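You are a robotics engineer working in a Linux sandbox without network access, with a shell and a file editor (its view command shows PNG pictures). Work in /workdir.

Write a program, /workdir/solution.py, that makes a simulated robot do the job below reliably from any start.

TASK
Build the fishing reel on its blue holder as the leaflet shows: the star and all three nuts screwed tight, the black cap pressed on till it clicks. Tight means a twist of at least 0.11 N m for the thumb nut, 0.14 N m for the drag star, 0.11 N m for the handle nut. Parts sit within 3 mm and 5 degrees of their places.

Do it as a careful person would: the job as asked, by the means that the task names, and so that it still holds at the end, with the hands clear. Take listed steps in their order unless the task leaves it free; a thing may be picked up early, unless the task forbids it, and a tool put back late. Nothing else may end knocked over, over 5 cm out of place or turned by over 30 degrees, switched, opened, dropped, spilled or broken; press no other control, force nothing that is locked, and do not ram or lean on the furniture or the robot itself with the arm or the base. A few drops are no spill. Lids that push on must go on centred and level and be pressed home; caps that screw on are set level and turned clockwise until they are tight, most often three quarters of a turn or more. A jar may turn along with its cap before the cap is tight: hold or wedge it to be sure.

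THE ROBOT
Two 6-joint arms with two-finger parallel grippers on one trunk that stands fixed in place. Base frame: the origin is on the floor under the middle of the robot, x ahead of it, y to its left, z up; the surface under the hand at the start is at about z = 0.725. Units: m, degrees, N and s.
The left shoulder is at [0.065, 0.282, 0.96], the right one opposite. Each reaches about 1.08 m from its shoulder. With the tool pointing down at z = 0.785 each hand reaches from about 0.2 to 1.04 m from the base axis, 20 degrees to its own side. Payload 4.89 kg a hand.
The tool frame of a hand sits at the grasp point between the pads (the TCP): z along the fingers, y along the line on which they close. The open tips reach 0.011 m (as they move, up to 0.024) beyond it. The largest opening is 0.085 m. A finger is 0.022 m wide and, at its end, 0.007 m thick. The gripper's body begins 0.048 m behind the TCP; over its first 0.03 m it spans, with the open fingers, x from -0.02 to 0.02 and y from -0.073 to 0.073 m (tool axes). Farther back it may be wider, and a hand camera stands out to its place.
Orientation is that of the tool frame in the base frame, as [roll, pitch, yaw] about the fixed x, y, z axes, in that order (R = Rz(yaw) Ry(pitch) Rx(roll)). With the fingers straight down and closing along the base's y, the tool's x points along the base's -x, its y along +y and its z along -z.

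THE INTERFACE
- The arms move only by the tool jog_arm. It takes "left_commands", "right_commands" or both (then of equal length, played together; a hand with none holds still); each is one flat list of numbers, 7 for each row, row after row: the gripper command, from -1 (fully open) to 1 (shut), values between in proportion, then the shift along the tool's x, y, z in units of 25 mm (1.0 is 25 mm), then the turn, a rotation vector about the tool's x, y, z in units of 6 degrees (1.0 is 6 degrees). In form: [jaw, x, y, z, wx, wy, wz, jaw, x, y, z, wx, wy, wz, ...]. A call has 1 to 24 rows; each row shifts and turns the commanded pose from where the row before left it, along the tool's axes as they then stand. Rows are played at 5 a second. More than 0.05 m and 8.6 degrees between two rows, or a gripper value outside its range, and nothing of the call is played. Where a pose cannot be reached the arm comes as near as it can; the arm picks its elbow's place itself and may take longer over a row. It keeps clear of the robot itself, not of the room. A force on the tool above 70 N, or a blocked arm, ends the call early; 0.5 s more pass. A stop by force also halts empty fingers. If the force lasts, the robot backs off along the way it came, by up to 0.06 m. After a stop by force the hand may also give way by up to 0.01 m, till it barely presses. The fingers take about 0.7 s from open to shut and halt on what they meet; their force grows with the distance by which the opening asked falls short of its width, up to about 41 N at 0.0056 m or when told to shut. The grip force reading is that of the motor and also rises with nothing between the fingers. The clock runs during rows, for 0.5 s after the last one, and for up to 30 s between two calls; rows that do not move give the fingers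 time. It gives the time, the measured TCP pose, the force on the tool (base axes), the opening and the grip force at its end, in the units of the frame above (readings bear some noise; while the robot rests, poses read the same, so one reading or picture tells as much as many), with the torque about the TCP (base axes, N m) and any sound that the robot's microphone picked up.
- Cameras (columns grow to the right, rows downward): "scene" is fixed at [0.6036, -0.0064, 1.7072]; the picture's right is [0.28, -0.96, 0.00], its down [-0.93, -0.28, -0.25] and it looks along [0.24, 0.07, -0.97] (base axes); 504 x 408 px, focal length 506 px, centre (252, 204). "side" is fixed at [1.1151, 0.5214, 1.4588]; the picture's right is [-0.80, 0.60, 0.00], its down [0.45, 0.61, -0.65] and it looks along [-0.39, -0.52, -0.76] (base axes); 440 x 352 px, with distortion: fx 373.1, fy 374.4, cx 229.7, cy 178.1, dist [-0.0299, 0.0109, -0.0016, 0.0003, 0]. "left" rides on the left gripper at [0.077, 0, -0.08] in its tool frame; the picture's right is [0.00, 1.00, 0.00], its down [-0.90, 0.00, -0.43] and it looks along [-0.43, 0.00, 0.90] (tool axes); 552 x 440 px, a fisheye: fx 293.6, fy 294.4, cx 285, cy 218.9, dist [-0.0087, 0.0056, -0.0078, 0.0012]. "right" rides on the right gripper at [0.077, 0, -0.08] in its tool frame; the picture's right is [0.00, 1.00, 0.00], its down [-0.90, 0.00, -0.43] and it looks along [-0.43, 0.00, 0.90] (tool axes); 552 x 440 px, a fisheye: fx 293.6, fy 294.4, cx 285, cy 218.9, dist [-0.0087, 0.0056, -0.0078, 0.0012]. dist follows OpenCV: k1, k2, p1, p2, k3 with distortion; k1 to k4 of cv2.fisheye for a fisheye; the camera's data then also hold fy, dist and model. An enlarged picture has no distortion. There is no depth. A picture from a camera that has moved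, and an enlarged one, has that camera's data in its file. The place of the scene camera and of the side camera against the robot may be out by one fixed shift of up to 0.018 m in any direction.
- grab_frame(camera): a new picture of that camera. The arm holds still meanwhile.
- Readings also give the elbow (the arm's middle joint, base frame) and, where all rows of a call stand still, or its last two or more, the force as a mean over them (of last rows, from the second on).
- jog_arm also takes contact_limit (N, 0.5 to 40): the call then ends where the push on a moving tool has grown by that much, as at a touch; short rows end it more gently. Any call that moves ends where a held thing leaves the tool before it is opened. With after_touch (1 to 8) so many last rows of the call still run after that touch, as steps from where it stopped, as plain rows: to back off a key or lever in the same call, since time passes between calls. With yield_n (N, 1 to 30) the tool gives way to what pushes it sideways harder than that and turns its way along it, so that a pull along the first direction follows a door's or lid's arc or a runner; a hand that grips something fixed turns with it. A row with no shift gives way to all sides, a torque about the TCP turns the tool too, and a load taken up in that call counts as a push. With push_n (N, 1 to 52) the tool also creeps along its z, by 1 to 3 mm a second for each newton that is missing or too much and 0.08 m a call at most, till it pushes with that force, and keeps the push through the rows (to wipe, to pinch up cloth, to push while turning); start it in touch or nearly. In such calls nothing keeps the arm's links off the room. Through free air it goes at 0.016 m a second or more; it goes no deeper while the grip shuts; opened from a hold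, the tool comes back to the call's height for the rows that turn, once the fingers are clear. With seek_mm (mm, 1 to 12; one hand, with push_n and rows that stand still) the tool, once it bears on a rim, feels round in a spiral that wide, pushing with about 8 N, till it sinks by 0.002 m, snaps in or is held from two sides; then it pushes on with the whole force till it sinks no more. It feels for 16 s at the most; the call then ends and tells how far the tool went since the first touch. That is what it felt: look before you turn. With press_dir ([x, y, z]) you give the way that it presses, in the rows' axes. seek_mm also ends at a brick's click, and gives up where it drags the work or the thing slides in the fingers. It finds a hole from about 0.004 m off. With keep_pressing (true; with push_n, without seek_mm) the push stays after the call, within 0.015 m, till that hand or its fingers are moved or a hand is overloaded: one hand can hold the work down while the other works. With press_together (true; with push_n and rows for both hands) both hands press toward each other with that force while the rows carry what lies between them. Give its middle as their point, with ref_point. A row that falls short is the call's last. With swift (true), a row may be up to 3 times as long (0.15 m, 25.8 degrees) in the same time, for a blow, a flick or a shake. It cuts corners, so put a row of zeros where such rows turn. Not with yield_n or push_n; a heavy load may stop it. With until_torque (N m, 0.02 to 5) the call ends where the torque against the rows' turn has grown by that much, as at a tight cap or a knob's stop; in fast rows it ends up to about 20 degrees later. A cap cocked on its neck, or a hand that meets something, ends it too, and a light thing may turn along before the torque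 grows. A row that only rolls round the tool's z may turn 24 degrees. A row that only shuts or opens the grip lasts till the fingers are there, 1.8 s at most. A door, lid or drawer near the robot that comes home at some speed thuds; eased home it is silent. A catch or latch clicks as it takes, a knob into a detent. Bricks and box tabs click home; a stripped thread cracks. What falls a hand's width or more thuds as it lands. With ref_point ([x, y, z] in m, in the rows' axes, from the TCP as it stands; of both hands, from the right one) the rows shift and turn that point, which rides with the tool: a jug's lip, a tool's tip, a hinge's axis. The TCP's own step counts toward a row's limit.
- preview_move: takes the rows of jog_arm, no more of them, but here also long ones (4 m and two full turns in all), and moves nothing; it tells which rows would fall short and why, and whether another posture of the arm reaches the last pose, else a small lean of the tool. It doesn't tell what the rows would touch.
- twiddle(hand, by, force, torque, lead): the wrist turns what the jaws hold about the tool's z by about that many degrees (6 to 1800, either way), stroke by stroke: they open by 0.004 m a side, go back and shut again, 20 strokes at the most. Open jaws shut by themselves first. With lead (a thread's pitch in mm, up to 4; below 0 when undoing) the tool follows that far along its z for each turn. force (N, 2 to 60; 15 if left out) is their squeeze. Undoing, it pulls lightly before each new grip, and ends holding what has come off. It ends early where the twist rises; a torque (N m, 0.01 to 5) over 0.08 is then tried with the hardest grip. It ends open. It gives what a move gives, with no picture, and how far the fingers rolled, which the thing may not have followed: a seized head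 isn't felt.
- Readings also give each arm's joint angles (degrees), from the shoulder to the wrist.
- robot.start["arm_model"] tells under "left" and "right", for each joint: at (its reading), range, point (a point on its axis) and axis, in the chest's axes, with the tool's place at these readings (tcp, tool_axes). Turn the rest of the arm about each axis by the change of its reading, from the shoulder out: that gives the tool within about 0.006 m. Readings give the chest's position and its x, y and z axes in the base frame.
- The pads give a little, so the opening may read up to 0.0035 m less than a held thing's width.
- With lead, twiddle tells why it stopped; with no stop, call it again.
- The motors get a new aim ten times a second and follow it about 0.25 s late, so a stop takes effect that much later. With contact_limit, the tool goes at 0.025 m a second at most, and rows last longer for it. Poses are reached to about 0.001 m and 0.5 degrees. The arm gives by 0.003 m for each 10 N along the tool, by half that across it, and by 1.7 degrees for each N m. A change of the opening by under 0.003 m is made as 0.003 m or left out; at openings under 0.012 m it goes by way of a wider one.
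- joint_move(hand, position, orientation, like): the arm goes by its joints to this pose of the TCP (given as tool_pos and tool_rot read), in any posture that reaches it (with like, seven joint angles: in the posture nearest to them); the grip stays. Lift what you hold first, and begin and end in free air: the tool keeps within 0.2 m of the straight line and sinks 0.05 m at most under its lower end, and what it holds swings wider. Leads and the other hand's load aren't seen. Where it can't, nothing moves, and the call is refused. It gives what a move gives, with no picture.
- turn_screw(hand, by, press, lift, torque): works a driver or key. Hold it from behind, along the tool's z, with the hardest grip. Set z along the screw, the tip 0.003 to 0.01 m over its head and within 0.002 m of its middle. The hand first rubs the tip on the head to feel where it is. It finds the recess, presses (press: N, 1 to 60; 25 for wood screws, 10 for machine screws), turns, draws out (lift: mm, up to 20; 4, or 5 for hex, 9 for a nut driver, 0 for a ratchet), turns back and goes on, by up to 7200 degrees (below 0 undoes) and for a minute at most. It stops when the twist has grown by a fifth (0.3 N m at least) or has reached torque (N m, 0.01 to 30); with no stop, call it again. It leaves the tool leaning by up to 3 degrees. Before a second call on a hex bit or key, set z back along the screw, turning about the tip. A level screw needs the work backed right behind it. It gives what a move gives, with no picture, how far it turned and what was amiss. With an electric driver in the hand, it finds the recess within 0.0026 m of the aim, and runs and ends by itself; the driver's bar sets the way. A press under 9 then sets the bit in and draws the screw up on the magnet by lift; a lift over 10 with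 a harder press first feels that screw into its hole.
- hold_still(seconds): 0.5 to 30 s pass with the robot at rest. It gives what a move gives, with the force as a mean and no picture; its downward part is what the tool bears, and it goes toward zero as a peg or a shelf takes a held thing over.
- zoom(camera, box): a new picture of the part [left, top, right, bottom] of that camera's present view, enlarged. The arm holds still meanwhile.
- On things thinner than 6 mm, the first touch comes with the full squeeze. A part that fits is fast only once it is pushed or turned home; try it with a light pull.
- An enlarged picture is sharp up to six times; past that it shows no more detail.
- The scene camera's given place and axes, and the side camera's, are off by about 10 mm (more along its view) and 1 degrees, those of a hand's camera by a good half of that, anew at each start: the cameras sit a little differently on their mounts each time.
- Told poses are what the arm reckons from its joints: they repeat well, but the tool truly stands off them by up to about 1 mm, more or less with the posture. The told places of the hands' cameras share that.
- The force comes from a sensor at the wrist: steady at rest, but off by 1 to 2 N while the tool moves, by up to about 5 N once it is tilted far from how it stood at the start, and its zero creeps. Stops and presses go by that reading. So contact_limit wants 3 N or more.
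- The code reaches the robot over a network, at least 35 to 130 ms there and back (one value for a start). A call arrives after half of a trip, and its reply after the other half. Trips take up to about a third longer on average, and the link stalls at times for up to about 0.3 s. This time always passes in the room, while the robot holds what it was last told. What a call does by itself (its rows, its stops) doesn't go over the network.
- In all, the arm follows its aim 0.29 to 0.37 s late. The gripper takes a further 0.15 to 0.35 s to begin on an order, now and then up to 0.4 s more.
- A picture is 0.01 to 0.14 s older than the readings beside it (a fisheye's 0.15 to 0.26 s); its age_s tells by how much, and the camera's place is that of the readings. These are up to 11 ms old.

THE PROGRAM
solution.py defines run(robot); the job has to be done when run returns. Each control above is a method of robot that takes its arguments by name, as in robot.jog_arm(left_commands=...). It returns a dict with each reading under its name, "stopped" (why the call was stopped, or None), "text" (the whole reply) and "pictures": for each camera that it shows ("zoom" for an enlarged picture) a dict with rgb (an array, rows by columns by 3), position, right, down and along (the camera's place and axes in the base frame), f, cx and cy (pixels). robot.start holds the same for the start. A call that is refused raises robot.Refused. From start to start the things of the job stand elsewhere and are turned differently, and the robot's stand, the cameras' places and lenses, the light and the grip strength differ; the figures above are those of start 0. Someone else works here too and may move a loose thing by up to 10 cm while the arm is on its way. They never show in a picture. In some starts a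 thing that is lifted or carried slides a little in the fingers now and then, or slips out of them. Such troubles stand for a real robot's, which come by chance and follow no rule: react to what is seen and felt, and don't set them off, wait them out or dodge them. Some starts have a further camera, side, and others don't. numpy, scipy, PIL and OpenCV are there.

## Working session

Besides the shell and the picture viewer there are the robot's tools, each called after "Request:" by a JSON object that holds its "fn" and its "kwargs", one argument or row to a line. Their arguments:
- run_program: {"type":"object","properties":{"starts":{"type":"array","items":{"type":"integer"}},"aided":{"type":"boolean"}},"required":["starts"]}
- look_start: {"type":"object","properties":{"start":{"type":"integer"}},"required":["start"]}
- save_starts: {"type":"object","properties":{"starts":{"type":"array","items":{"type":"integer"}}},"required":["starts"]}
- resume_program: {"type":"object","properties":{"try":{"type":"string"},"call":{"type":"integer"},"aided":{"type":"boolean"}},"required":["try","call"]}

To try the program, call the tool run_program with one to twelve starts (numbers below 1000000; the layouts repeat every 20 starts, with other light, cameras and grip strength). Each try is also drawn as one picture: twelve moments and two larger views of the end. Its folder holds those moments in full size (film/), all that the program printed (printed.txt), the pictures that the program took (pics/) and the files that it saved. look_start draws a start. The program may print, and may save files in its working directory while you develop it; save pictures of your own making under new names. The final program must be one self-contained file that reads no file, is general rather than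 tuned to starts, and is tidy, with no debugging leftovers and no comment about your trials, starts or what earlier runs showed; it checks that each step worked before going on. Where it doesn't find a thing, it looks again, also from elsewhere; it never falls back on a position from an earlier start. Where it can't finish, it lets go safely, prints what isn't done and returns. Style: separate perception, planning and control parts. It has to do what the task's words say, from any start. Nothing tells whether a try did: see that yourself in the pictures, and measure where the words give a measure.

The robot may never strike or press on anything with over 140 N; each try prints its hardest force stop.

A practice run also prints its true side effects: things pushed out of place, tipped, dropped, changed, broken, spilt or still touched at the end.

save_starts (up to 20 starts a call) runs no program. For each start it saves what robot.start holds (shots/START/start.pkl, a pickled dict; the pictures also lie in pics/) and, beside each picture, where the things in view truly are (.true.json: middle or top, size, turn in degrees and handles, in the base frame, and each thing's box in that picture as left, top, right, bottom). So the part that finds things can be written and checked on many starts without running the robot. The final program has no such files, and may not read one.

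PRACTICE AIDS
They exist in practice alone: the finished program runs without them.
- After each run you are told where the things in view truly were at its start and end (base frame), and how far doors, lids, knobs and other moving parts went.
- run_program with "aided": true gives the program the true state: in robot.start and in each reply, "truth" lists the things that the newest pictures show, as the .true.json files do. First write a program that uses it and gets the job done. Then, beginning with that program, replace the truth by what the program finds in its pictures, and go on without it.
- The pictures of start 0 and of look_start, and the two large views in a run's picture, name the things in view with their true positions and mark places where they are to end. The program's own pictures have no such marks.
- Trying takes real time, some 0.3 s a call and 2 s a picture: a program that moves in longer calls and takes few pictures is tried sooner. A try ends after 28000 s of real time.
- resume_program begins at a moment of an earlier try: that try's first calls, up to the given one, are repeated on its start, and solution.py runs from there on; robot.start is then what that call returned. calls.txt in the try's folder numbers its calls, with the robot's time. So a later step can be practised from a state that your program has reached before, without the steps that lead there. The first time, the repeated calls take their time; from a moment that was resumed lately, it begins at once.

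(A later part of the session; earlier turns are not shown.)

```bash
cd /workdir; cat src/70_job.py
```

```text
# ----------------------------------------------------------------------------
# The job
# ----------------------------------------------------------------------------

ATTEMPTS = 9
SURE = 0.45          # the share of a part's edges that must be seen to believe a fit
GRIPPED = (0.8, 0.8, 0.15, 0.3, 0.3, 2.0)
CARRIED = (0.3, 0.3, 0.3, 0.3, 0.3, 1.0)
ON_SHAFT = (0.5, 0.5, 2.0, 0.3, 0.3, 10.0)


@dataclass
class Load:
    """A part in a hand: the tool's pose in the part's frame, and where the part came from."""
    hand: Hand
    part: Part
    grasp: Pose
    origin: Pose

    def follow(self):
        self.part.body = self.part.body.at(self.hand.pose @ self.grasp.inverse())

    def skin(self):
        return np.r_[self.hand.skin(), self.grasp.inverse()(self.part.body.shape.skin)]


class Job:
    def __init__(self, robot):
        self.hands = {side: Hand(robot, side) for side in SIDES}
        self.overhead = Overhead(robot)
        self.bench = Bench(placed(800.0, 0.0, BOARD_Z))
        self.load, self.sought = None, self.bench.holder

    # -- getting about

    def go(self, hand, goal):
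        relief = self.bench.relief()
        hand.travel(cleared(hand.side, goal, hand.skin(), relief), hand.skin(), relief)

    def park(self, *but):
        """Takes the hands out of the way, the lower one first."""
        for hand in sorted(self.hands.values(), key=lambda hand: hand.pose.p[2]):
            home = Pose(tool_axes(0, 0), (430.0, 430.0 * SIDES[hand.side], 1000.0))
            if hand.side not in but and np.linalg.norm(hand.pose.p - home.p) > 10:
                self.go(hand, home)

    def call(self, side, opening):
        self.park(side)
        self.hands[side].open(opening)
        return self.hands[side]

    def let_go(self, hand):
        self.load = None
        hand.open()
        self.rise(hand)

    def rise(self, hand):
        hand.move(cleared(hand.side, hand.aim.raised(10), hand.skin(), self.bench.relief()), 25.0)

    # -- finding things

    def calibrate(self, hand):
        """Finds how the hand's camera sits on its mount, and with it the holder's place."""
        holder, sightings = self.bench.holder.body, []
        guess = holder.pose
        for pose in calibration_poses(hand.side, holder.middle):
            self.go(hand, pose)
            view = hand.look(holder.at(guess).corners, (45.0, 18.0, 12.0)[min(len(sightings), 2)])
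            support, seen = fit_holder(view, guess if sightings else find_holder(view, guess.p, 130.0))
            if support > SURE:
                sightings.append((view.camera @ hand.mount.inverse(), view.camera.inverse() @ seen))
                hand.mount, guess, miss = fit_mount(sightings, holder)
        if len(sightings) < 4 or miss > 0.5:
            raise Trouble(f"the {hand.side} camera could not be set by the holder")
        return guess

    def scan(self):
        self.park()
        centre = self.bench.board.pose.p[:2]
        return self.overhead.scan(centre - (215, 440), centre + (200, 440))

    def prepare(self):
        """Finds the holder, sets the three cameras by it, and finds the parts."""
        self.park()
        self.bench = Bench(find_holder(self.overhead.glance(), np.array([800.0, 0.0]), 400.0))
        left, right = (self.calibrate(self.call(side, 85.0)) for side in SIDES)
        holder = left.toward(right, 0.5)
        self.bench = Bench(placed(*holder.p[:2], BOARD_Z, holder.yaw))
        view = self.scan()
        _, camera = fit_camera(view, self.bench.board)
        self.overhead.camera = camera @ view.camera.inverse() @ self.overhead.camera
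        view.camera = camera
        self.bench.survey(view)

    def look_twice(self, hand, tool, part, margin):
        views, bench = [], self.bench
        others = [] if part is bench.holder else bench.bodies(part)
        points = np.concatenate([p.body.corners for p in bench.reel]) if part is bench.holder else part.body.corners
        for pose in viewpoints(hand.side, tool, hand.mount, hand.skin(), part.body, others, bench.relief()):
            self.go(hand, pose)
            views.append(hand.look(points, margin))
        return views

    def sight(self, hand, step, tool):
        """Measures the reel from above the tool pose in which the hand is going to work on it."""
        views = self.look_twice(hand, tool.raised(step.entry - step.seat + 20), self.bench.holder, 4.0)
        if self.bench.measure_reel(views, step) < 0.3:
            raise Trouble("the holder is not where it was")

    def locate(self, hand, part, tool):
        views = self.look_twice(hand, tool.raised(part.body.shape.height), part, 14.0)
        support, body = track(views, part.body, self.bench.bodies(part), RESTING, (8, 8, 13))
        if support < SURE - 0.1 * (part.body.pose.tilt > FALLEN):
            raise Lost(f"the {part.kind} is not where it was")
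        part.body = body.at(body.pose.raised(max(0.0, -self.bench.ground.gap(body.corners))) if body.shape.height < THIN else body.pose)

    def glimpse(self, hand, part, doubt, spans):
        """Measures a part that is right before the hand, as far as it is in sight."""
        view = hand.look(part.body.corners, max(spans) + 2.0)
        support, body = track([view], part.body, self.bench.bodies(part), doubt, spans)
        within_reach = hand.held is None or body.corners[:, 2].max() > hand.pose(hand.skin())[:, 2].min()
        if support > SURE and within_reach:
            part.body = body

    def examine(self, part, foot, span):
        """Measures a part that may lie any way up around a point; tells whether it is there."""
        bench, shape = self.bench, part.body.shape
        side, tool = plan_overlook(foot + 0.6 * shape.radius * UP, 125 + 1.5 * (shape.radius + span), bench.relief())
        part.body = Body(shape, placed(*foot))
        views = self.look_twice(self.call(side, 85.0), tool, part, span + shape.radius / 2)
        support, part.body = fit_anyhow(views, part.kind, foot, bench.around(foot, part), span)
        failures = sum(np.linalg.norm(pose.p - part.body.middle) < shape.radius + 25 for pose in part.shunned)
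        return support - 0.04 * failures > (0.37 if shape.radius > 40 else 0.54)

    def on_its_shaft(self, part, step):
        """Looks whether a lost part has dropped on its own shaft."""
        bench, seat = self.bench, self.bench.seat(step)
        part.body = part.body.at(seat.raised(step.proud))
        side, tool = plan_overlook(seat.p, 170.0, bench.relief())
        views = self.look_twice(self.call(side, 85.0), tool, part, 30.0)
        support, part.body = track(views, part.body, bench.bodies(), ON_SHAFT, (2, 2, 45))
        return support > 0.54 and part.body.pose.p[2] > seat.p[2] - 1.2

    def places_to_look(self, kind, survey, near):
        """Where a missing part may lie and how far from there: as the view from above has it, then as the hands' do."""
        bench, radius = self.bench, SHAPES[kind].radius
        yield from product(bench.suspects(kind, survey, survey.changes(bench.backdrop)), [radius / 2 + 4])
        if radius < 20:
            top = bench.holder.body.pose.p
            yield np.array([*top[:2], bench.relief().without_posts().under(top + (0, 25, 0))]), 34.0
        cells = bench.board.pose([(x, y, 0.0) for x in (-110, 70) for y in (-280, -90, 90, 280)])
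        for cell in sorted(cells, key=lambda cell: np.linalg.norm(cell - near)):
            side, tool = plan_overlook(cell, 330.0, bench.relief())
            hand = self.call(side, 85.0)
            self.go(hand, tool)
            survey = Survey(hand.look(cell + at_height(circle(130.0), 0.0), 0.0), bench.board)
            unknown = ~survey.large_things() & ~silhouette(survey.view, bench.bodies() + [bench.nest], 2.0)
            yield from product(islice(bench.suspects(kind, survey, unknown), 1), [radius / 2 + 4])

    def search(self, step, near):
        """Finds the part that is lost, and any other that is no longer where it was."""
        bench, survey = self.bench, Survey(self.scan(), self.bench.board)
        bench.loose = [part for part in bench.loose if part is not self.sought]
        bench.forget_strays(survey)
        at_reel = np.linalg.norm((near - bench.seat(step).p)[:2]) < 25
        for kind in bench.missing():
            part = Part(kind, Body(SHAPES[kind], Pose()), self.sought.shunned if kind == self.sought.kind else [])
            places = islice(self.places_to_look(kind, survey, near), None if kind == step.kind else 2)
            if (at_reel and kind == step.kind and self.on_its_shaft(part, step)
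                    or any(self.examine(part, foot, span) for foot, span in places)):
                bench.loose.append(part)
            at_reel = False

    # -- carrying a part

    def take(self, hand, part, carry):
        """Grips a part and measures how it lies in the fingers."""
        tool, origin = part.body.pose @ carry.grasp, part.body.pose
        above = origin @ carry.grasp.raised(carry.lead)
        start = cleared(hand.side, above, hand.skin(), self.bench.relief(), 5.0)
        flush = part.body.shape.height < THIN and tool(hand.skin())[:, 2].min() > origin.p[2] - 0.5
        self.go(hand, start.raised(6))
        hand.settle(start)
        way = line(hand.side, start, above, 5.0) + line(hand.side, above, tool.raised(-2.5 * flush), 5.0)
        part.shunned.append(tool)
        if hand.play(way, contact_limit=6.0) and hand.pose.p[2] > tool.p[2] + 1.5:
            raise Lost(f"the fingers met something beside the {part.kind}")
        hand.shut_on(carry.width)
        part.shunned.pop()
        if flush:
            hand.relax()
        self.glimpse(hand, part, GRIPPED, (4, 4, 0))
        self.load = Load(hand, part, part.body.pose.inverse() @ hand.pose, origin)

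    def check_grasp(self, span=11.0):
        """Measures the part in the fingers anew, as it may have slid up or down."""
        load = self.load
        load.hand.rest()
        load.follow()
        self.glimpse(load.hand, load.part, CARRIED, (0.5, 0.5, span))
        load.grasp = load.part.body.pose.inverse() @ load.hand.pose

    def lift(self):
        """Draws the load straight up off its peg or shaft; lets go of it if it is fast."""
        hand, part = self.load.hand, self.load.part
        height = max(18.0, 3.0 - self.bench.relief(part).gap(part.body.pose(part.body.shape.skin)))
        if hand.move(hand.aim.raised(height), 3.0, contact_limit=7.0):
            self.load.follow()
            self.let_go(hand)
            raise Trouble(f"the {part.kind} does not come free")

    def bring(self, goal):
        """Lifts the load and carries it to just above whatever stands at a goal."""
        hand, relief, skin = self.load.hand, self.bench.relief(self.load.part), self.load.skin()
        self.lift()
        hand.travel(cleared(hand.side, goal @ self.load.grasp, skin, relief, 12.0), skin, relief)
        self.check_grasp()

    def set_down(self, goal):
        hand = self.load.hand
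        self.bring(goal)
        tool = goal @ self.load.grasp
        hand.settle(tool.raised(max(6.0, self.load.part.body.pose.p[2] - goal.p[2] - 8)))
        hand.lower(tool.p[2] - 2.0, 5.0)
        self.load.follow()
        self.let_go(hand)

    def descend(self, step, goal):
        """Lowers the load on its shaft as far as it goes; tells whether that is far enough."""
        hand, part = self.load.hand, self.load.part
        for _ in range(4):
            tool = goal @ self.load.grasp
            _, drop = fit_in(tool(skin_at(hand.held, True)), self.bench.relief(part), 0.0, step.drop)
            met = hand.lower(tool.p[2] + (drop or -1.5), 6.0)
            self.check_grasp()
            if part.body.pose.p[2] - goal.p[2] < max(drop, step.proud) + 2.0:
                return True
            if met and not hand.feel_round(part.body.pose.p, 7.0):
                break
        return False

    def insert(self, step, goal):
        hand, part = self.load.hand, self.load.part
        for _ in range(3):
            self.bring(goal)
            if part.kind not in PERIODS or step.twist:
                goal = placed(*goal.p, part.body.pose.yaw)
            tool, entry = goal @ self.load.grasp, step.entry - step.seat + 2.5
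            hand.settle(tool.raised(part.body.pose.p[2] - goal.p[2] - 8))
            if hand.pose.p[2] > tool.p[2] + entry + 10 and not hand.lower(tool.p[2] + entry + 8, 6.0):
                hand.settle(tool.raised(entry))
            if self.descend(step, goal):
                return goal
        raise Trouble(f"the {part.kind} does not go down its shaft")

    # -- the steps

    def fetch(self, part, step, planner):
        """Measures a part and takes it as a planner has it; returns its goal, or None if it is in its place."""
        self.sought = part
        carry = planner(self.bench, part, step)
        if carry:
            hand = self.call(carry.side, carry.width + PLAY)
            if planner is plan_fitting:
                self.sight(hand, step, carry.goal @ carry.grasp)
            self.locate(hand, part, part.body.pose @ carry.grasp)
            if self.bench.in_place(part, step):
                return None
            carry = planner(self.bench, part, step, [hand.side])
            if not carry:
                raise Trouble(f"the {part.kind} lies otherwise than was thought")
            self.take(hand, part, carry)
            return carry.goal
        part.shunned.append(part.body.pose)
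        raise Lost(f"the {part.kind} cannot be taken as it lies")

    def relay(self, part):
        """Moves a part to a better place on the board, or turns it over there."""
        goal = self.fetch(part, next(step for step in LEAFLET if step.kind == part.kind), plan_relay)
        if goal:
            turned = max(self.load.origin.tilt, goal.tilt) > FALLEN or goal.tilt > 1
            self.set_down(goal)
            if turned and not self.examine(part, np.array([*part.body.middle[:2], BOARD_Z]), part.body.shape.radius / 2 + 6):
                raise Lost(f"the {part.kind} has not stayed where it was put")

    def place(self, step):
        """Takes a part of the step's kind to its place on the reel."""
        bench = self.bench
        part = min((part for part in bench.loose if part.kind == step.kind), default=None,
                   key=lambda part: np.linalg.norm(part.body.pose.p - bench.seat(step).p))
        if part is None:
            raise Lost(f"no {step.kind} is in sight")
        for _ in range(4):
            if bench.in_place(part, step) or plan_fitting(bench, part, step):
                break
            self.relay(part)
        goal = not bench.in_place(part, step) and self.fetch(part, step, plan_fitting)
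        if goal:
            hand, goal = self.load.hand, self.insert(step, goal)
            self.load, part.body = None, part.body.at(goal.raised(step.proud))
            hand.open()
            self.glimpse(hand, part, ON_SHAFT, (1, 1, 12))
            self.rise(hand)
        if not bench.in_place(part, step):
            raise Trouble(f"the {part.kind} does not sit in its place")
        bench.loose.remove(part)
        bench.fitted.append(part)
        part.body = part.body.at(placed(*bench.seat(step).p, part.body.pose.yaw).raised(step.proud))

    def screw(self, step):
        """Turns the last part down its thread, stroke by stroke, until it is tight."""
        bench, part, site = self.bench, self.bench.fitted[-1], TURNING_SITES[step.kind]
        strokes = plan_strokes(site, bench.seat(step), bench.relief(part))
        hand = self.call(strokes.side, site.width + PLAY)
        self.sight(hand, step, strokes.next(part, bench.seat(step))[0])
        seat = bench.seat(step)
        tool, span = strokes.next(part, seat)
        self.go(hand, tool.raised(10))
        tight = 0
        for _ in range(int(4500 / (strokes.span - 30 * (part.kind in PERIODS)))):
            hand.settle(tool)
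            self.glimpse(hand, part, ON_SHAFT, (1, 1, 6))
            hand.shut_on(site.width)
            hand.move(hand.aim.raised(-1.5))
            tight = tight + 1 if hand.stroke(seat.p, span, step.twist, tight > 0) else 0
            part.body = part.body.at(part.body.pose.swung(seat.p, hand.pose.yaw - tool.yaw))
            hand.open()
            if tight == 2:
                break
            tool, span = strokes.next(part, seat)
            hand.swing(seat.p, swing_between(hand.side, hand.aim, tool), 23.0)
        self.glimpse(hand, part, ON_SHAFT, (1, 1, 6))
        self.rise(hand)
        if tight < 2 or part.body.pose.p[2] > seat.p[2] + 2.0:
            raise Trouble(f"the {part.kind} is not tight on its seat")

    def press(self, step):
        """Presses the last part home with the finger tips."""
        bench, part = self.bench, self.bench.fitted[-1]
        side, tool = plan_touch(part.body.pose((0.0, 0.0, part.body.shape.height)), bench.relief(part))
        hand = self.call(side, 25.0)
        hand.grip(0.0)
        self.go(hand, tool.raised(12))
        hand.settle(tool.raised(5))
        if hand.lower(tool.p[2] - 5, 5.0):
            hand.press(step.push)
        self.rise(hand)
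        part.body = part.body.at(placed(*bench.seat(step).p))

    def do(self, number, step):
        clicks = sum(hand.clicks for hand in self.hands.values())
        for part in self.bench.loose if number == 0 else []:
            if hemmed_in(self.bench, part):
                self.relay(part)
        if len(self.bench.fitted) == number:
            self.place(step)
        if step.twist:
            self.screw(step)
        if step.push:
            self.press(step)
            if clicks == sum(hand.clicks for hand in self.hands.values()):
                raise Trouble(f"the {step.kind} has not clicked")

    def free_hands(self):
        """Puts back what is held, and takes the hands out of the way."""
        if self.load and self.load.hand.held:
            with suppress(Trouble):
                self.check_grasp(40.0)
                self.set_down(self.load.origin)
        for hand in self.hands.values():
            if hand.held or hand.pose.p[2] < 950:
                self.let_go(hand)
                hand.move(pulled_in(hand.side, hand.aim.raised(max(0.0, 870 - hand.aim.p[2]))))
        self.park()

    def persist(self, number, step):
        trouble, in_vain = None, 0
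        for _ in range(ATTEMPTS):
            try:
                if trouble:
                    near = self.load.hand.pose.p if self.load else self.sought.body.pose.p
                    self.free_hands()
                    if isinstance(trouble, Lost):
                        self.search(step, near)
                        in_vain += all(part.kind != step.kind for part in self.bench.loose)
                return self.do(number, step)
            except Trouble as error:
                trouble = error
                print(f"Step {number + 1}, {step.kind}: {trouble}")
                if in_vain == 2:
                    break
        raise trouble

    def build(self):
        done = 0
        try:
            self.prepare()
            for step in LEAFLET:
                self.persist(done, step)
                done += 1
        except Trouble as trouble:
            print(f"Stopped: {trouble}.  Not done: {', '.join(step.kind for step in LEAFLET[done:])}.")
        self.free_hands()


def run(robot):
    Job(robot).build()
```

```bash
cd /workdir/dev; for f in harness.py exp7.py exp8.py t_plan.py t_fake.py t_right.py ed.py; do echo "### $f"; cat $f; done
```

```text
### harness.py
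# logging proxy and hooks for practice runs
import sys,time,pickle,os,traceback; sys.path.insert(0,'/workdir/dev')
import reel, numpy as np, cv2
from reel import *
import vis
np.set_printoptions(suppress=True,precision=2,linewidth=200)
LOG=open('log.txt','w'); T0=time.time(); STATE=dict(t=0,n=0)
def log(*a): print(*a,file=LOG,flush=True)
class Proxy:
    def __init__(s,robot): s.r=robot; s.start=robot.start; s.Refused=robot.Refused; s.truth=None
    def __getattr__(s,name):
        def call(**k):
            if time.time()-T0>STATE.get('limit',9000): raise RuntimeError('time limit')
            t=time.time(); r=getattr(s.r,name)(**k); STATE['n']+=1; STATE['t']=r.get('time',STATE['t'])
            if r.get('truth'): STATE['truth']=s.truth=r['truth']
            if name=='zoom' and k['camera']!='scene' and not r.get('truth'): STATE['truth']=None
            if name in('zoom','grab_frame'): log(f"{STATE['n']:4d} {name} {k.get('camera')}"); return r
            side=k.get('hand') or ('left' if 'left_commands' in k else 'right'); rows=k.get(side+'_commands',[])
            opt={a:(np.round(b,3).tolist() if not isinstance(b,str) else b) for a,b in k.items() if not a.endswith('commands') and a not in('ref_point','press_dir')}
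            extra=[l[:150] for l in r['text'].split('\n') if l and not l.startswith(('left','right','time','chest'))]
            g=lambda n:np.array(r[f'{side}_{n}'])
            log(f"{STATE['n']:4d} t{r['time']:.0f} +{time.time()-t:.0f}s {side[0]} {name[:3]}{len(rows)//7} p{(g('tool_pos')*1e3).round(1).tolist()} r{g('tool_rot').tolist()} F{g('wrist_force').tolist()} T{g('wrist_torque').tolist()} w{g('width')*1e3:.1f} g{g('finger_force'):.0f}".replace(', ',' '),opt or '',*extra)
            return r
        return call
_look=reel.Hand.look
def look(s,*a,**k):
    v=_look(s,*a,**k); v.n=STATE['n']; v.side=s.side; v.tool=v.camera@s.mount.inverse(); v.width=s.opening; save(v); return v
reel.Hand.look=look
def save(v):
    os.makedirs('v',exist_ok=True)
    pickle.dump(dict(png=cv2.imencode('.png',v.rgb)[1],f=v.f,centre=v.centre,camera=(v.camera.R,v.camera.p),tool=(v.tool.R,v.tool.p) if hasattr(v,'tool') else None,width=getattr(v,'width',None),side=getattr(v,'side','scene'),truth=STATE.get('truth')),open(f'v/{v.n:04d}.pk','wb'))
KIND={id(s):k for k,s in SHAPES.items()}; KIND[id(HOLDER)]='holder'
def against(kind,b):
    T=[(T,t) for k,T,t in vis.truth(STATE.get('truth')) if k==kind]
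    if not T: return ''
    T,t=min(T,key=lambda a:np.linalg.norm(a[0].p-b.pose.p)); return f" ERR {b.pose.p-T.p} {wrap(b.pose.yaw-T.yaw,PERIODS.get(kind,360)):.1f}"
_track=reel.track
def track(views,body,others,*a,**k):
    t=time.process_time(); s,b=_track(views,body,others,*a,**k); kind=KIND.get(id(body.shape),'?')
    log(f'     track {kind} views{[v.n for v in views]} s={s:.2f} at {b.pose.p} yaw {b.pose.yaw:.1f} tilt {b.pose.tilt:.1f} moved {b.pose.p-body.pose.p} {angle_between(b.pose,body.pose):.1f} cpu {time.process_time()-t:.1f}'+against(kind,b))
    os.makedirs('o',exist_ok=True)
    for v in views[-2:]: cv2.imwrite(f'o/{v.n:04d}_{kind.replace(" ","_")}.jpg',vis.draw(v,[b],others,text=''))
    with open('fits.pk','ab') as f: pickle.dump((kind,[v.n for v in views],s,b.pose.R,b.pose.p,[(KIND.get(id(o.shape)),o.pose.R,o.pose.p) for o in others]),f)
    return s,b
reel.track=track
def say(*a,**k):
    print(f"[{STATE['n']} t{STATE['t']:.0f} {time.time()-T0:.0f}s]",*a,flush=True); log('##',*a)
reel.print=say
def guarded(f,robot):
    try: f(Proxy(robot))
    except Exception: traceback.print_exc(file=sys.stdout); traceback.print_exc(file=LOG)
    LOG.flush(); print(' '*2500)

def wrapm(cls,name,fmt,loud=False):
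    f=getattr(cls,name)
    def g(*a,**k):
        r=f(*a,**k); (say if loud else log)('##' if not loud else '',name,fmt(r,*a,**k)); return r
    setattr(cls,name,g)
_scan=Overhead.scan
def scan(s,*a):
    v=_scan(s,*a); v.n=STATE['n']; save(v); return v
Overhead.scan=scan
def dump(J,tag):
    B=J.bench; P=lambda p:(p.kind,p.body.pose.R,p.body.pose.p)
    pickle.dump(dict(board=(B.board.pose.R,B.board.pose.p),holder=P(B.holder),loose=[P(p) for p in B.loose],fitted=[P(p) for p in B.fitted],pegs=[b.pose.p for b in B.pegs],ground=cv2.imencode('.png',np.uint16(B.ground.heights*10))[1],
        mounts={k:(h.mount.R,h.mount.p) for k,h in J.hands.items()},cam=(J.overhead.camera.R,J.overhead.camera.p),lens={k:dict(h.lens,rgb=h.lens['rgb'][...,:0]) for k,h in J.hands.items()}),open(f'state_{tag}.pk','wb'))
def restore(robot,f):
    d=pickle.load(open(f,'rb')); st=pickle.load(open('/workdir/shots/6/start.pkl','rb')); robot.start=dict(robot.start,pictures=dict(st['pictures'],**d['lens']))
    robot.start.update({k:v for k,v in robot.hold_still(seconds=0.5).items() if k!='pictures'})
    J=Job(robot); B=J.bench=Bench(Pose(*d['board'])); mk=lambda k,R,p:Part(k,Body(SHAPES.get(k,HOLDER),Pose(R,p)))
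    B.holder=J.sought=mk(*d['holder']); B.loose=[mk(*a) for a in d['loose']]; B.fitted=[mk(*a) for a in d['fitted']]; B.pegs=[Body(PEG,placed(*p)) for p in d['pegs']]; B.ground=Relief(np.float32(cv2.imdecode(d['ground'],-1))/10)
    for k,h in J.hands.items(): h.mount=Pose(*d['mounts'][k]); h.asked=h.ajar=h.opening
    J.overhead.camera=Pose(*d['cam']); return J
_do=Job.do
def do(J,number,step):
    log('## DO',number,step.kind,'call',STATE['n'],f'real {time.time()-T0:.0f}'); dump(J,f"{STATE['n']:04d}_{number}"); return _do(J,number,step)
Job.do=do
wrapm(Job,'take',lambda r,J,h,p,c:f"{p.kind} {h.side} lean {180-c.grasp.tilt:.0f} cost {c.cost:.1f} drop {c.drop:.1f} grasp err {J.load.grasp.p-c.grasp.p} {angle_between(J.load.grasp,c.grasp):.1f}")
wrapm(Job,'descend',lambda r,J,st,g:f"{st.kind} {r} at {J.load.part.body.pose.p-g.p} hand {(J.load.hand.pose.p-(g@J.load.grasp).p)}")
wrapm(Hand,'feel_round',lambda r,h,*a:f"{r}",True)
wrapm(Hand,'stroke',lambda r,h,c,sp,tw,sn:f"{r} span {sp:.0f} snug {sn}");wrapm(Hand,"twist",lambda r,h:f"{r:.3f}")
wrapm(Bench,'survey',lambda r,B,v:f"{[(p.kind,*np.round(p.body.pose.p).tolist(),round(p.body.pose.tilt)) for p in B.loose]} missing {B.missing()}")
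_cg=Job.check_grasp
def cg(J,*a):
    g=J.load.grasp; _cg(J,*a); d=g.inverse()@J.load.grasp; n=J.load.grasp.inverse().p-g.inverse().p
    if np.linalg.norm(n)>1.5 or angle_between(g,J.load.grasp)>2.5: say('SLID',J.load.part.kind,n,Rotation.from_matrix(d.R).as_rotvec(degrees=True))
Job.check_grasp=cg

import fcntl,ctypes,gc
def locked(f):
    def g(*a,**k):
        with open('/tmp/survey.lock','w') as L:
            fcntl.flock(L,fcntl.LOCK_EX); r=f(*a,**k); gc.collect(); ctypes.CDLL('libc.so.6').malloc_trim(0); return r
    return g
Bench.survey=locked(Bench.survey)
### exp7.py
from harness import *
import resource
def main(robot):
    STATE['limit']=5000; J=Job(robot); J.build(); dump(J,'end'); say('END fitted',len(J.bench.fitted),'rss',resource.getrusage(0).ru_maxrss//1024)
def run(robot): guarded(main,robot)
### exp8.py
# drop test: pictures of fallen parts
from harness import *
import random
def main(robot):
    STATE['limit']=2400; J=Job(robot); J.prepare(); B=J.bench; rnd=random.Random(int(os.getcwd().split('start')[-1])); steps=list(LEAFLET); rnd.shuffle(steps); done=[]; kinds=[]
    for step in steps:
        if step.kind in kinds and 'washer' in step.kind: continue
        kinds.append(step.kind)
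        part=next((p for p in B.loose if p.kind==step.kind and p not in done),None)
        if not part: continue
        done.append(part)
        try:
            carry=plan_fitting(B,part,step)
            if not carry: continue
            hand=J.call(carry.side,carry.site.width+PLAY); J.locate(hand,part,part.body.pose@carry.grasp); carry=plan_fitting(B,part,step,[hand.side])
            if not carry: continue
            J.take(hand,part,carry); J.lift(); relief,skin=B.relief(part),J.load.skin()
            poses=route(hand.side,hand.aim,cleared(hand.side,carry.goal@J.load.grasp,skin,relief,12.),skin,relief,True)
            poses=poses[:max(3,int(len(poses)*rnd.uniform(0.55,0.95)))]; poses=[p.raised(min(20,8*i)) for i,p in enumerate(poses)]
            hand.play(poses[:-3]); hand.held=None; hand.asked=carry.site.width+8; hand.play(poses[-3:]); J.load.follow(); at=part.body.middle; J.load=None
        except Trouble as e:
            say('trouble',e); J.load=None
            for h in J.hands.values(): J.let_go(h)
            continue
        hand.move(hand.aim.raised(15)); v=J.scan(); 
        tr=[(T,t) for k,T,t in vis.truth(robot.grab_frame(camera='scene').get('truth')) if k==part.kind]
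        oth=[p.body.middle for p in B.loose if p.kind==part.kind and p is not part]
        tr=[t for T,t in tr if all(np.linalg.norm(np.array(t['centre'])*1e3-o)>8 for o in oth)]
        if part.kind=='handle nut':
            S=Survey(v,B.board); tint=S.tint({'blue':1})*~silhouette(v,[B.holder.body],4)*silhouette(v,[B.board],50); px=S.spots(tint,8,1); tr=[dict(centre=v.on_level(px[0],745)[0]/1e3,tilt=-1,yaw=0)] if len(px) else []
        if not tr: say('GONE',part.kind,at); B.loose.remove(part); continue
        t=tr[0]; c=np.array(t['centre'])*1e3; r=SHAPES[part.kind].radius
        say('DROP',part.kind,'from',np.round(at-B.board.pose.p),'to',np.round(c-B.board.pose.p),'tilt',t['tilt'])
        known=[(KIND.get(id(b.shape)),b.pose.R,b.pose.p) for b in B.bodies(part)]
        part.body=Body(Shape([rod(0.8*r,-0.8*r,0.8*r)]),placed(*c)); ns=[]
        if c[2]>700:
            try:
                side,tool=plan_overlook(c,B.relief()); h=J.call(side,60.0); ns=[w.n for w in J.look_twice(h,Pose(tool_axes(0,0),c).raised(r+12) if stretch(side,Pose(tool_axes(0,0),c).raised(60))[0]>4 else Pose(tool_axes(0,20),c).raised(r+12),part,12.0)]
            except Exception as e: say('nolook',e)
        else: B.loose.remove(part)
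        with open('drops.pk','ab') as f: pickle.dump(dict(kind=part.kind,truth=t,scan=v.n,views=ns,known=known,board=B.board.pose.p),f)
        dump(J,'first') if len(done)==1 else None
def run(robot): guarded(main,robot)
### t_plan.py
import sys; sys.path.insert(0,'/workdir/dev')
from vis import *
import json
HS={0:(840,50),3:(790,-100),4:(790,100),7:(890,-100),8:(840,-50),11:(790,-50),13:(790,-50),14:(890,50),15:(840,-100),17:(840,-100),16:(890,-50),19:(790,50)}
def bench(s):
    H=placed(*HS.get(s%20,(790,0)),737); B=Bench(H)
    for k,T,t in truth(json.load(open(f'/workdir/shots/{s}/pics/000_scene.true.json'))): B.loose.append(Part(k,Body(SHAPES[k],T)))
    B.loose.append(Part('handle nut',Body(SHAPES['handle nut'],H@placed(-100,-77,0))))
    x,y=np.indices(Relief.SIZE)+(Relief.ORIGIN-B.board.pose.p[:2])[:,None,None]; B.lay_ground((x>132)&(abs(y)<200)&(s%20 not in(3,11)))
    return B
def d(c): return f'{c.side[0]}{180-c.grasp.tilt:.0f}'+(f' c{c.cost:.1f}' if c.cost>1.5 else '')+(f' d{c.drop:.0f}' if c.drop>0.5 else '')+(' knob' if c.site.cost else '')
if __name__=='__main__':
  for s in map(int,sys.argv[1:]):
    B=bench(s); out=[]; t=time.process_time()
    for p in B.loose:
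        if np.linalg.norm((p.body.pose.p-B.board.pose.p)[:2])<150:
            a,b=cost_of_taking(p,B.relief(p)),cost_of_taking(p,B.relief_before(p))
            if b>a+0.3 or a==np.inf:
                st=[st for st in LEAFLET if st.kind==p.kind][0]; r=plan_relay(p,st,B.seat(LEAFLET[0])@placed(*st.at,st.seat-24),B.board.pose,B.relief(p))
                out.append(f'EARLY {p.kind} {a:.1f} {b:.1f} '+(d(r) if r else 'FAIL'))
                if r: p.body=p.body.at(r.goal)
    for st in LEAFLET:
        ps=[p for p in B.loose if p.kind==st.kind]; seat=B.seat(st)
        if ps:
            p=ps[0]; here=B.relief(p); c=plan_fitting(p,st,seat,here); tag=''
            if not c:
                r=plan_relay(p,st,seat,B.board.pose,here); tag='RELAY '+(f'{d(r)} {(r.goal.p-B.board.pose.p)[:2].round()} ' if r else 'FAIL ')
                if r: p.body=p.body.at(r.goal); c=plan_fitting(p,st,seat,here)
            B.loose.remove(p)
            o=f'{st.kind[:3]} {tag}'+(d(c) if c else 'NONE')
        else: p=Part(st.kind,Body(SHAPES[st.kind],seat)); o=st.kind[:5]+' unseen'
        p.body=p.body.at(seat); B.fitted.append(p)
        if st.twist: k=plan_strokes(TURNING_SITES[st.kind],seat,B.relief(p)); o+=f' [{k.side[0]}{k.lean} {k.span:.0f}]'
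        if st.push: sd,T=plan_touch(seat((0,0,16)),B.relief(p)); o+=f' [{sd[0]}{180-T.tilt:.0f}]'
        if len(o)>6: out.append(o.replace('[l0 320]','').replace('[r0 320]',''))
    print(s,f'{time.process_time()-t:.0f}s','|'.join(out))
### t_fake.py
# kinematic dry run: no pictures, perfect perception
from t_plan import *
import reel, traceback
class Fake:
    class Refused(Exception): pass
    def __init__(s,sn):
        s.start=pickle.load(open(f'/workdir/shots/{sn}/start.pkl','rb')); s.n=0; s.t=0; s.turned=0; s.ct=0
        s.P={k:Pose(Rotation.from_euler('xyz',s.start[k+'_tool_rot'],degrees=True).as_matrix(),1e3*np.array(s.start[k+'_tool_pos'])) for k in SIDES}; s.w={k:85 for k in SIDES}; s.J=None; s.worst={}
    def jog_arm(s,**k):
        side='left' if 'left_commands' in k else 'right'; rows=np.reshape(k[side+'_commands'],(-1,7)); assert 1<=len(rows)<=24; s.n+=1; s.t+=0.2*len(rows)+0.6
        pt=np.array(k.get('ref_point',[0,0,0]))*1e3; stop=None; text=''; h=s.J.hands[side]; F=0
        fr=[f.name for f in traceback.extract_stack()]; rel=s.J.bench.relief(s.J.load.part if s.J.load else s.J.sought if 'take' in fr else s.J.bench.fitted[-1] if s.J.bench.fitted and ('screw' in fr or 'press' in fr) else None)
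        for r in rows:
            R=Rotation.from_rotvec(r[4:]*6,degrees=True).as_matrix(); d=pt+r[1:4]*25-R@pt
            pure=np.abs(r[1:6]).max()<1e-6
            if np.linalg.norm(d)>50 or np.linalg.norm(r[4:])*6>(24 if pure else 8.6): raise s.Refused(f'row {r}')
            s.P[side]=T=s.P[side]@Pose(R,d); res,roll=stretch(side,T)
            if res<1 or abs(roll)>172: print('  limit',fr[-6:-2],res,roll)
            g=rel.gap(T(hand_skin(round(s.w[side]),round(s.w[side]))))
            if g<-0.5 and 'open' not in fr and 'press' not in fr: key=(len(s.J.bench.fitted),*fr[-6:-3]); s.worst[key]=min(s.worst.get(key,0),round(g,1))
            if 'until_torque' in k:
                s.turned+=np.linalg.norm(r[4:])*6; s.ct+=.2
                if s.turned>2170: stop='asked'; s.turned=2165 if k['until_torque']<0.1 else 0; break
        s.w[side]=w=85*(1-r[0])/2; sq=0
        if 'shut_on' in fr: s.hw=(TURNING_SITES[s.J.bench.fitted[-1].kind] if 'screw' in fr else SITES[s.J.sought.kind][0]).width
        if w<1 and 'press' not in fr and ('shut_on' in fr or h.held): s.w[side]=s.hw; sq=34
        if 'press' in fr and 'lower' in fr: stop='asked'; text='heard: snap'
        if 'screw' in fr and stop: p=s.J.bench.fitted[-1]; p.body=p.body.at(placed(*p.body.pose.p[:2],737+LEAFLET[len(s.J.bench.fitted)-1].seat,p.body.pose.yaw))
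        o=dict(stopped=stop,text=text); T=s.P[side]
        o.update({f'{side}_tool_pos':T.p/1e3,f'{side}_tool_rot':Rotation.from_matrix(T.R).as_euler('xyz',degrees=True),f'{side}_wrist_force':[0,0,0],f'{side}_wrist_torque':[0,0,0],f'{side}_width':s.w[side]/1e3,f'{side}_finger_force':sq}); return o
reel.Hand.look=lambda s,*a:s.rest(); reel.track=lambda v,b,*a:(0.9,b); reel.refine=lambda v,b,*a:(0.9,b)
for sn in map(int,sys.argv[1:]):
    r=Fake(sn); J=r.J=Job(r); t=time.process_time()
    def prep(): J.park(); J.bench=bench(sn)
    J.prepare=prep; J.build(); print(sn,'calls',r.n,'sim',round(r.t),'contact',round(r.ct),'cpu',round(time.process_time()-t),'fitted',len(J.bench.fitted),r.worst)
### t_right.py
# plans the righting of fallen parts, with perfect perception
from t_plan import *
import multiprocessing as mp, traceback
cv2.setNumThreads(1)
def one(i):
    rs=np.random.RandomState(i); kind=KINDS[i%len(KINDS)]; s=rs.randint(20); B=bench(s); n=[st.kind for st in LEAFLET].index(kind)
    for st in LEAFLET[:n]:
        ps=[p for p in B.loose if p.kind==st.kind]; p=ps[0] if ps else Part(st.kind,Body(SHAPES[st.kind],Pose()))
        if ps: B.loose.remove(p)
        p.body=p.body.at(B.seat(st)); B.fitted.append(p)
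    ps=[p for p in B.loose if p.kind==kind]
    if not ps: return None
    p=ps[0]; st=LEAFLET[n]; here=B.relief(p); W=ways_to_lie(kind)
    for _ in range(1000):
        w=W[rs.randint(len(W))] if 'washer' not in kind else W[0]
        if kind=='cover' and rs.rand()<0.5: w=W[-1]
        if w.tilt<1 and 'washer' not in kind: continue
        b=Body(SHAPES[kind],B.board.pose@placed(rs.uniform(-140,100),rs.uniform(-200,200),0,rs.uniform(0,360))@w)
        if here.gap(b.pose(b.shape.skin))>-0.5 and here.under(b.middle)==737: break
    p.body=b; out=f'{i} L{s} {kind} at {(b.middle-B.board.pose.p)[:2].round()} t{b.pose.tilt:.0f} foot {np.degrees(np.arctan2(-b.pose.R[1,2],-b.pose.R[0,2])):.0f}:'; t=time.process_time(); ok=False
    for k in range(5):
        if plan_fitting(B,p,st): ok=True; break
        c=plan_relay(B,p,st)
        if not c: break
        a,z=p.body.pose@c.grasp,c.goal@c.grasp; L=lambda T:round((180-T.tilt)*np.sign(T.R[2,0]))
        out+=f' [{c.side[0]} w{c.width:.0f} {L(a)}>{L(z)} t{c.goal.tilt:.0f} c{c.cost:.1f}]'
        g=c.goal
        if way_up(kind,g.R)==0: g=placed(*p.body.at(g).middle[:2],737,g.yaw); g=g.shifted(-(g.R@p.body.shape.middle)*(1,1,0))
        p.body=p.body.at(g)
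    return ok,out+f' cpu {time.process_time()-t:.0f}',k
if __name__=='__main__':
    KINDS=sys.argv[1].split(',')
    with mp.Pool(2) as P: R=[r for r in P.map(one,range(int(sys.argv[2])),1) if r]
    for ok,o,k in R:
        if not ok or len(sys.argv)>3: print('ok ' if ok else 'FAIL',o)
    print(len(R),sum(r[0] for r in R),np.bincount([r[2] for r in R if r[0]]))
### ed.py
def sub(f,a,b):
    f='/workdir/src/'+f; s=open(f).read(); assert s.count(a)==1,(f,a[:60],s.count(a)); open(f,'w').write(s.replace(a,b))
def between(f,a,z,b):
    f='/workdir/src/'+f; s=open(f).read(); assert s.count(a)==1,(f,a[:60],s.count(a)); i=s.index(a); j=s.index(z,i+1) if z else len(s); open(f,'w').write(s[:i]+b+s[j:])
```

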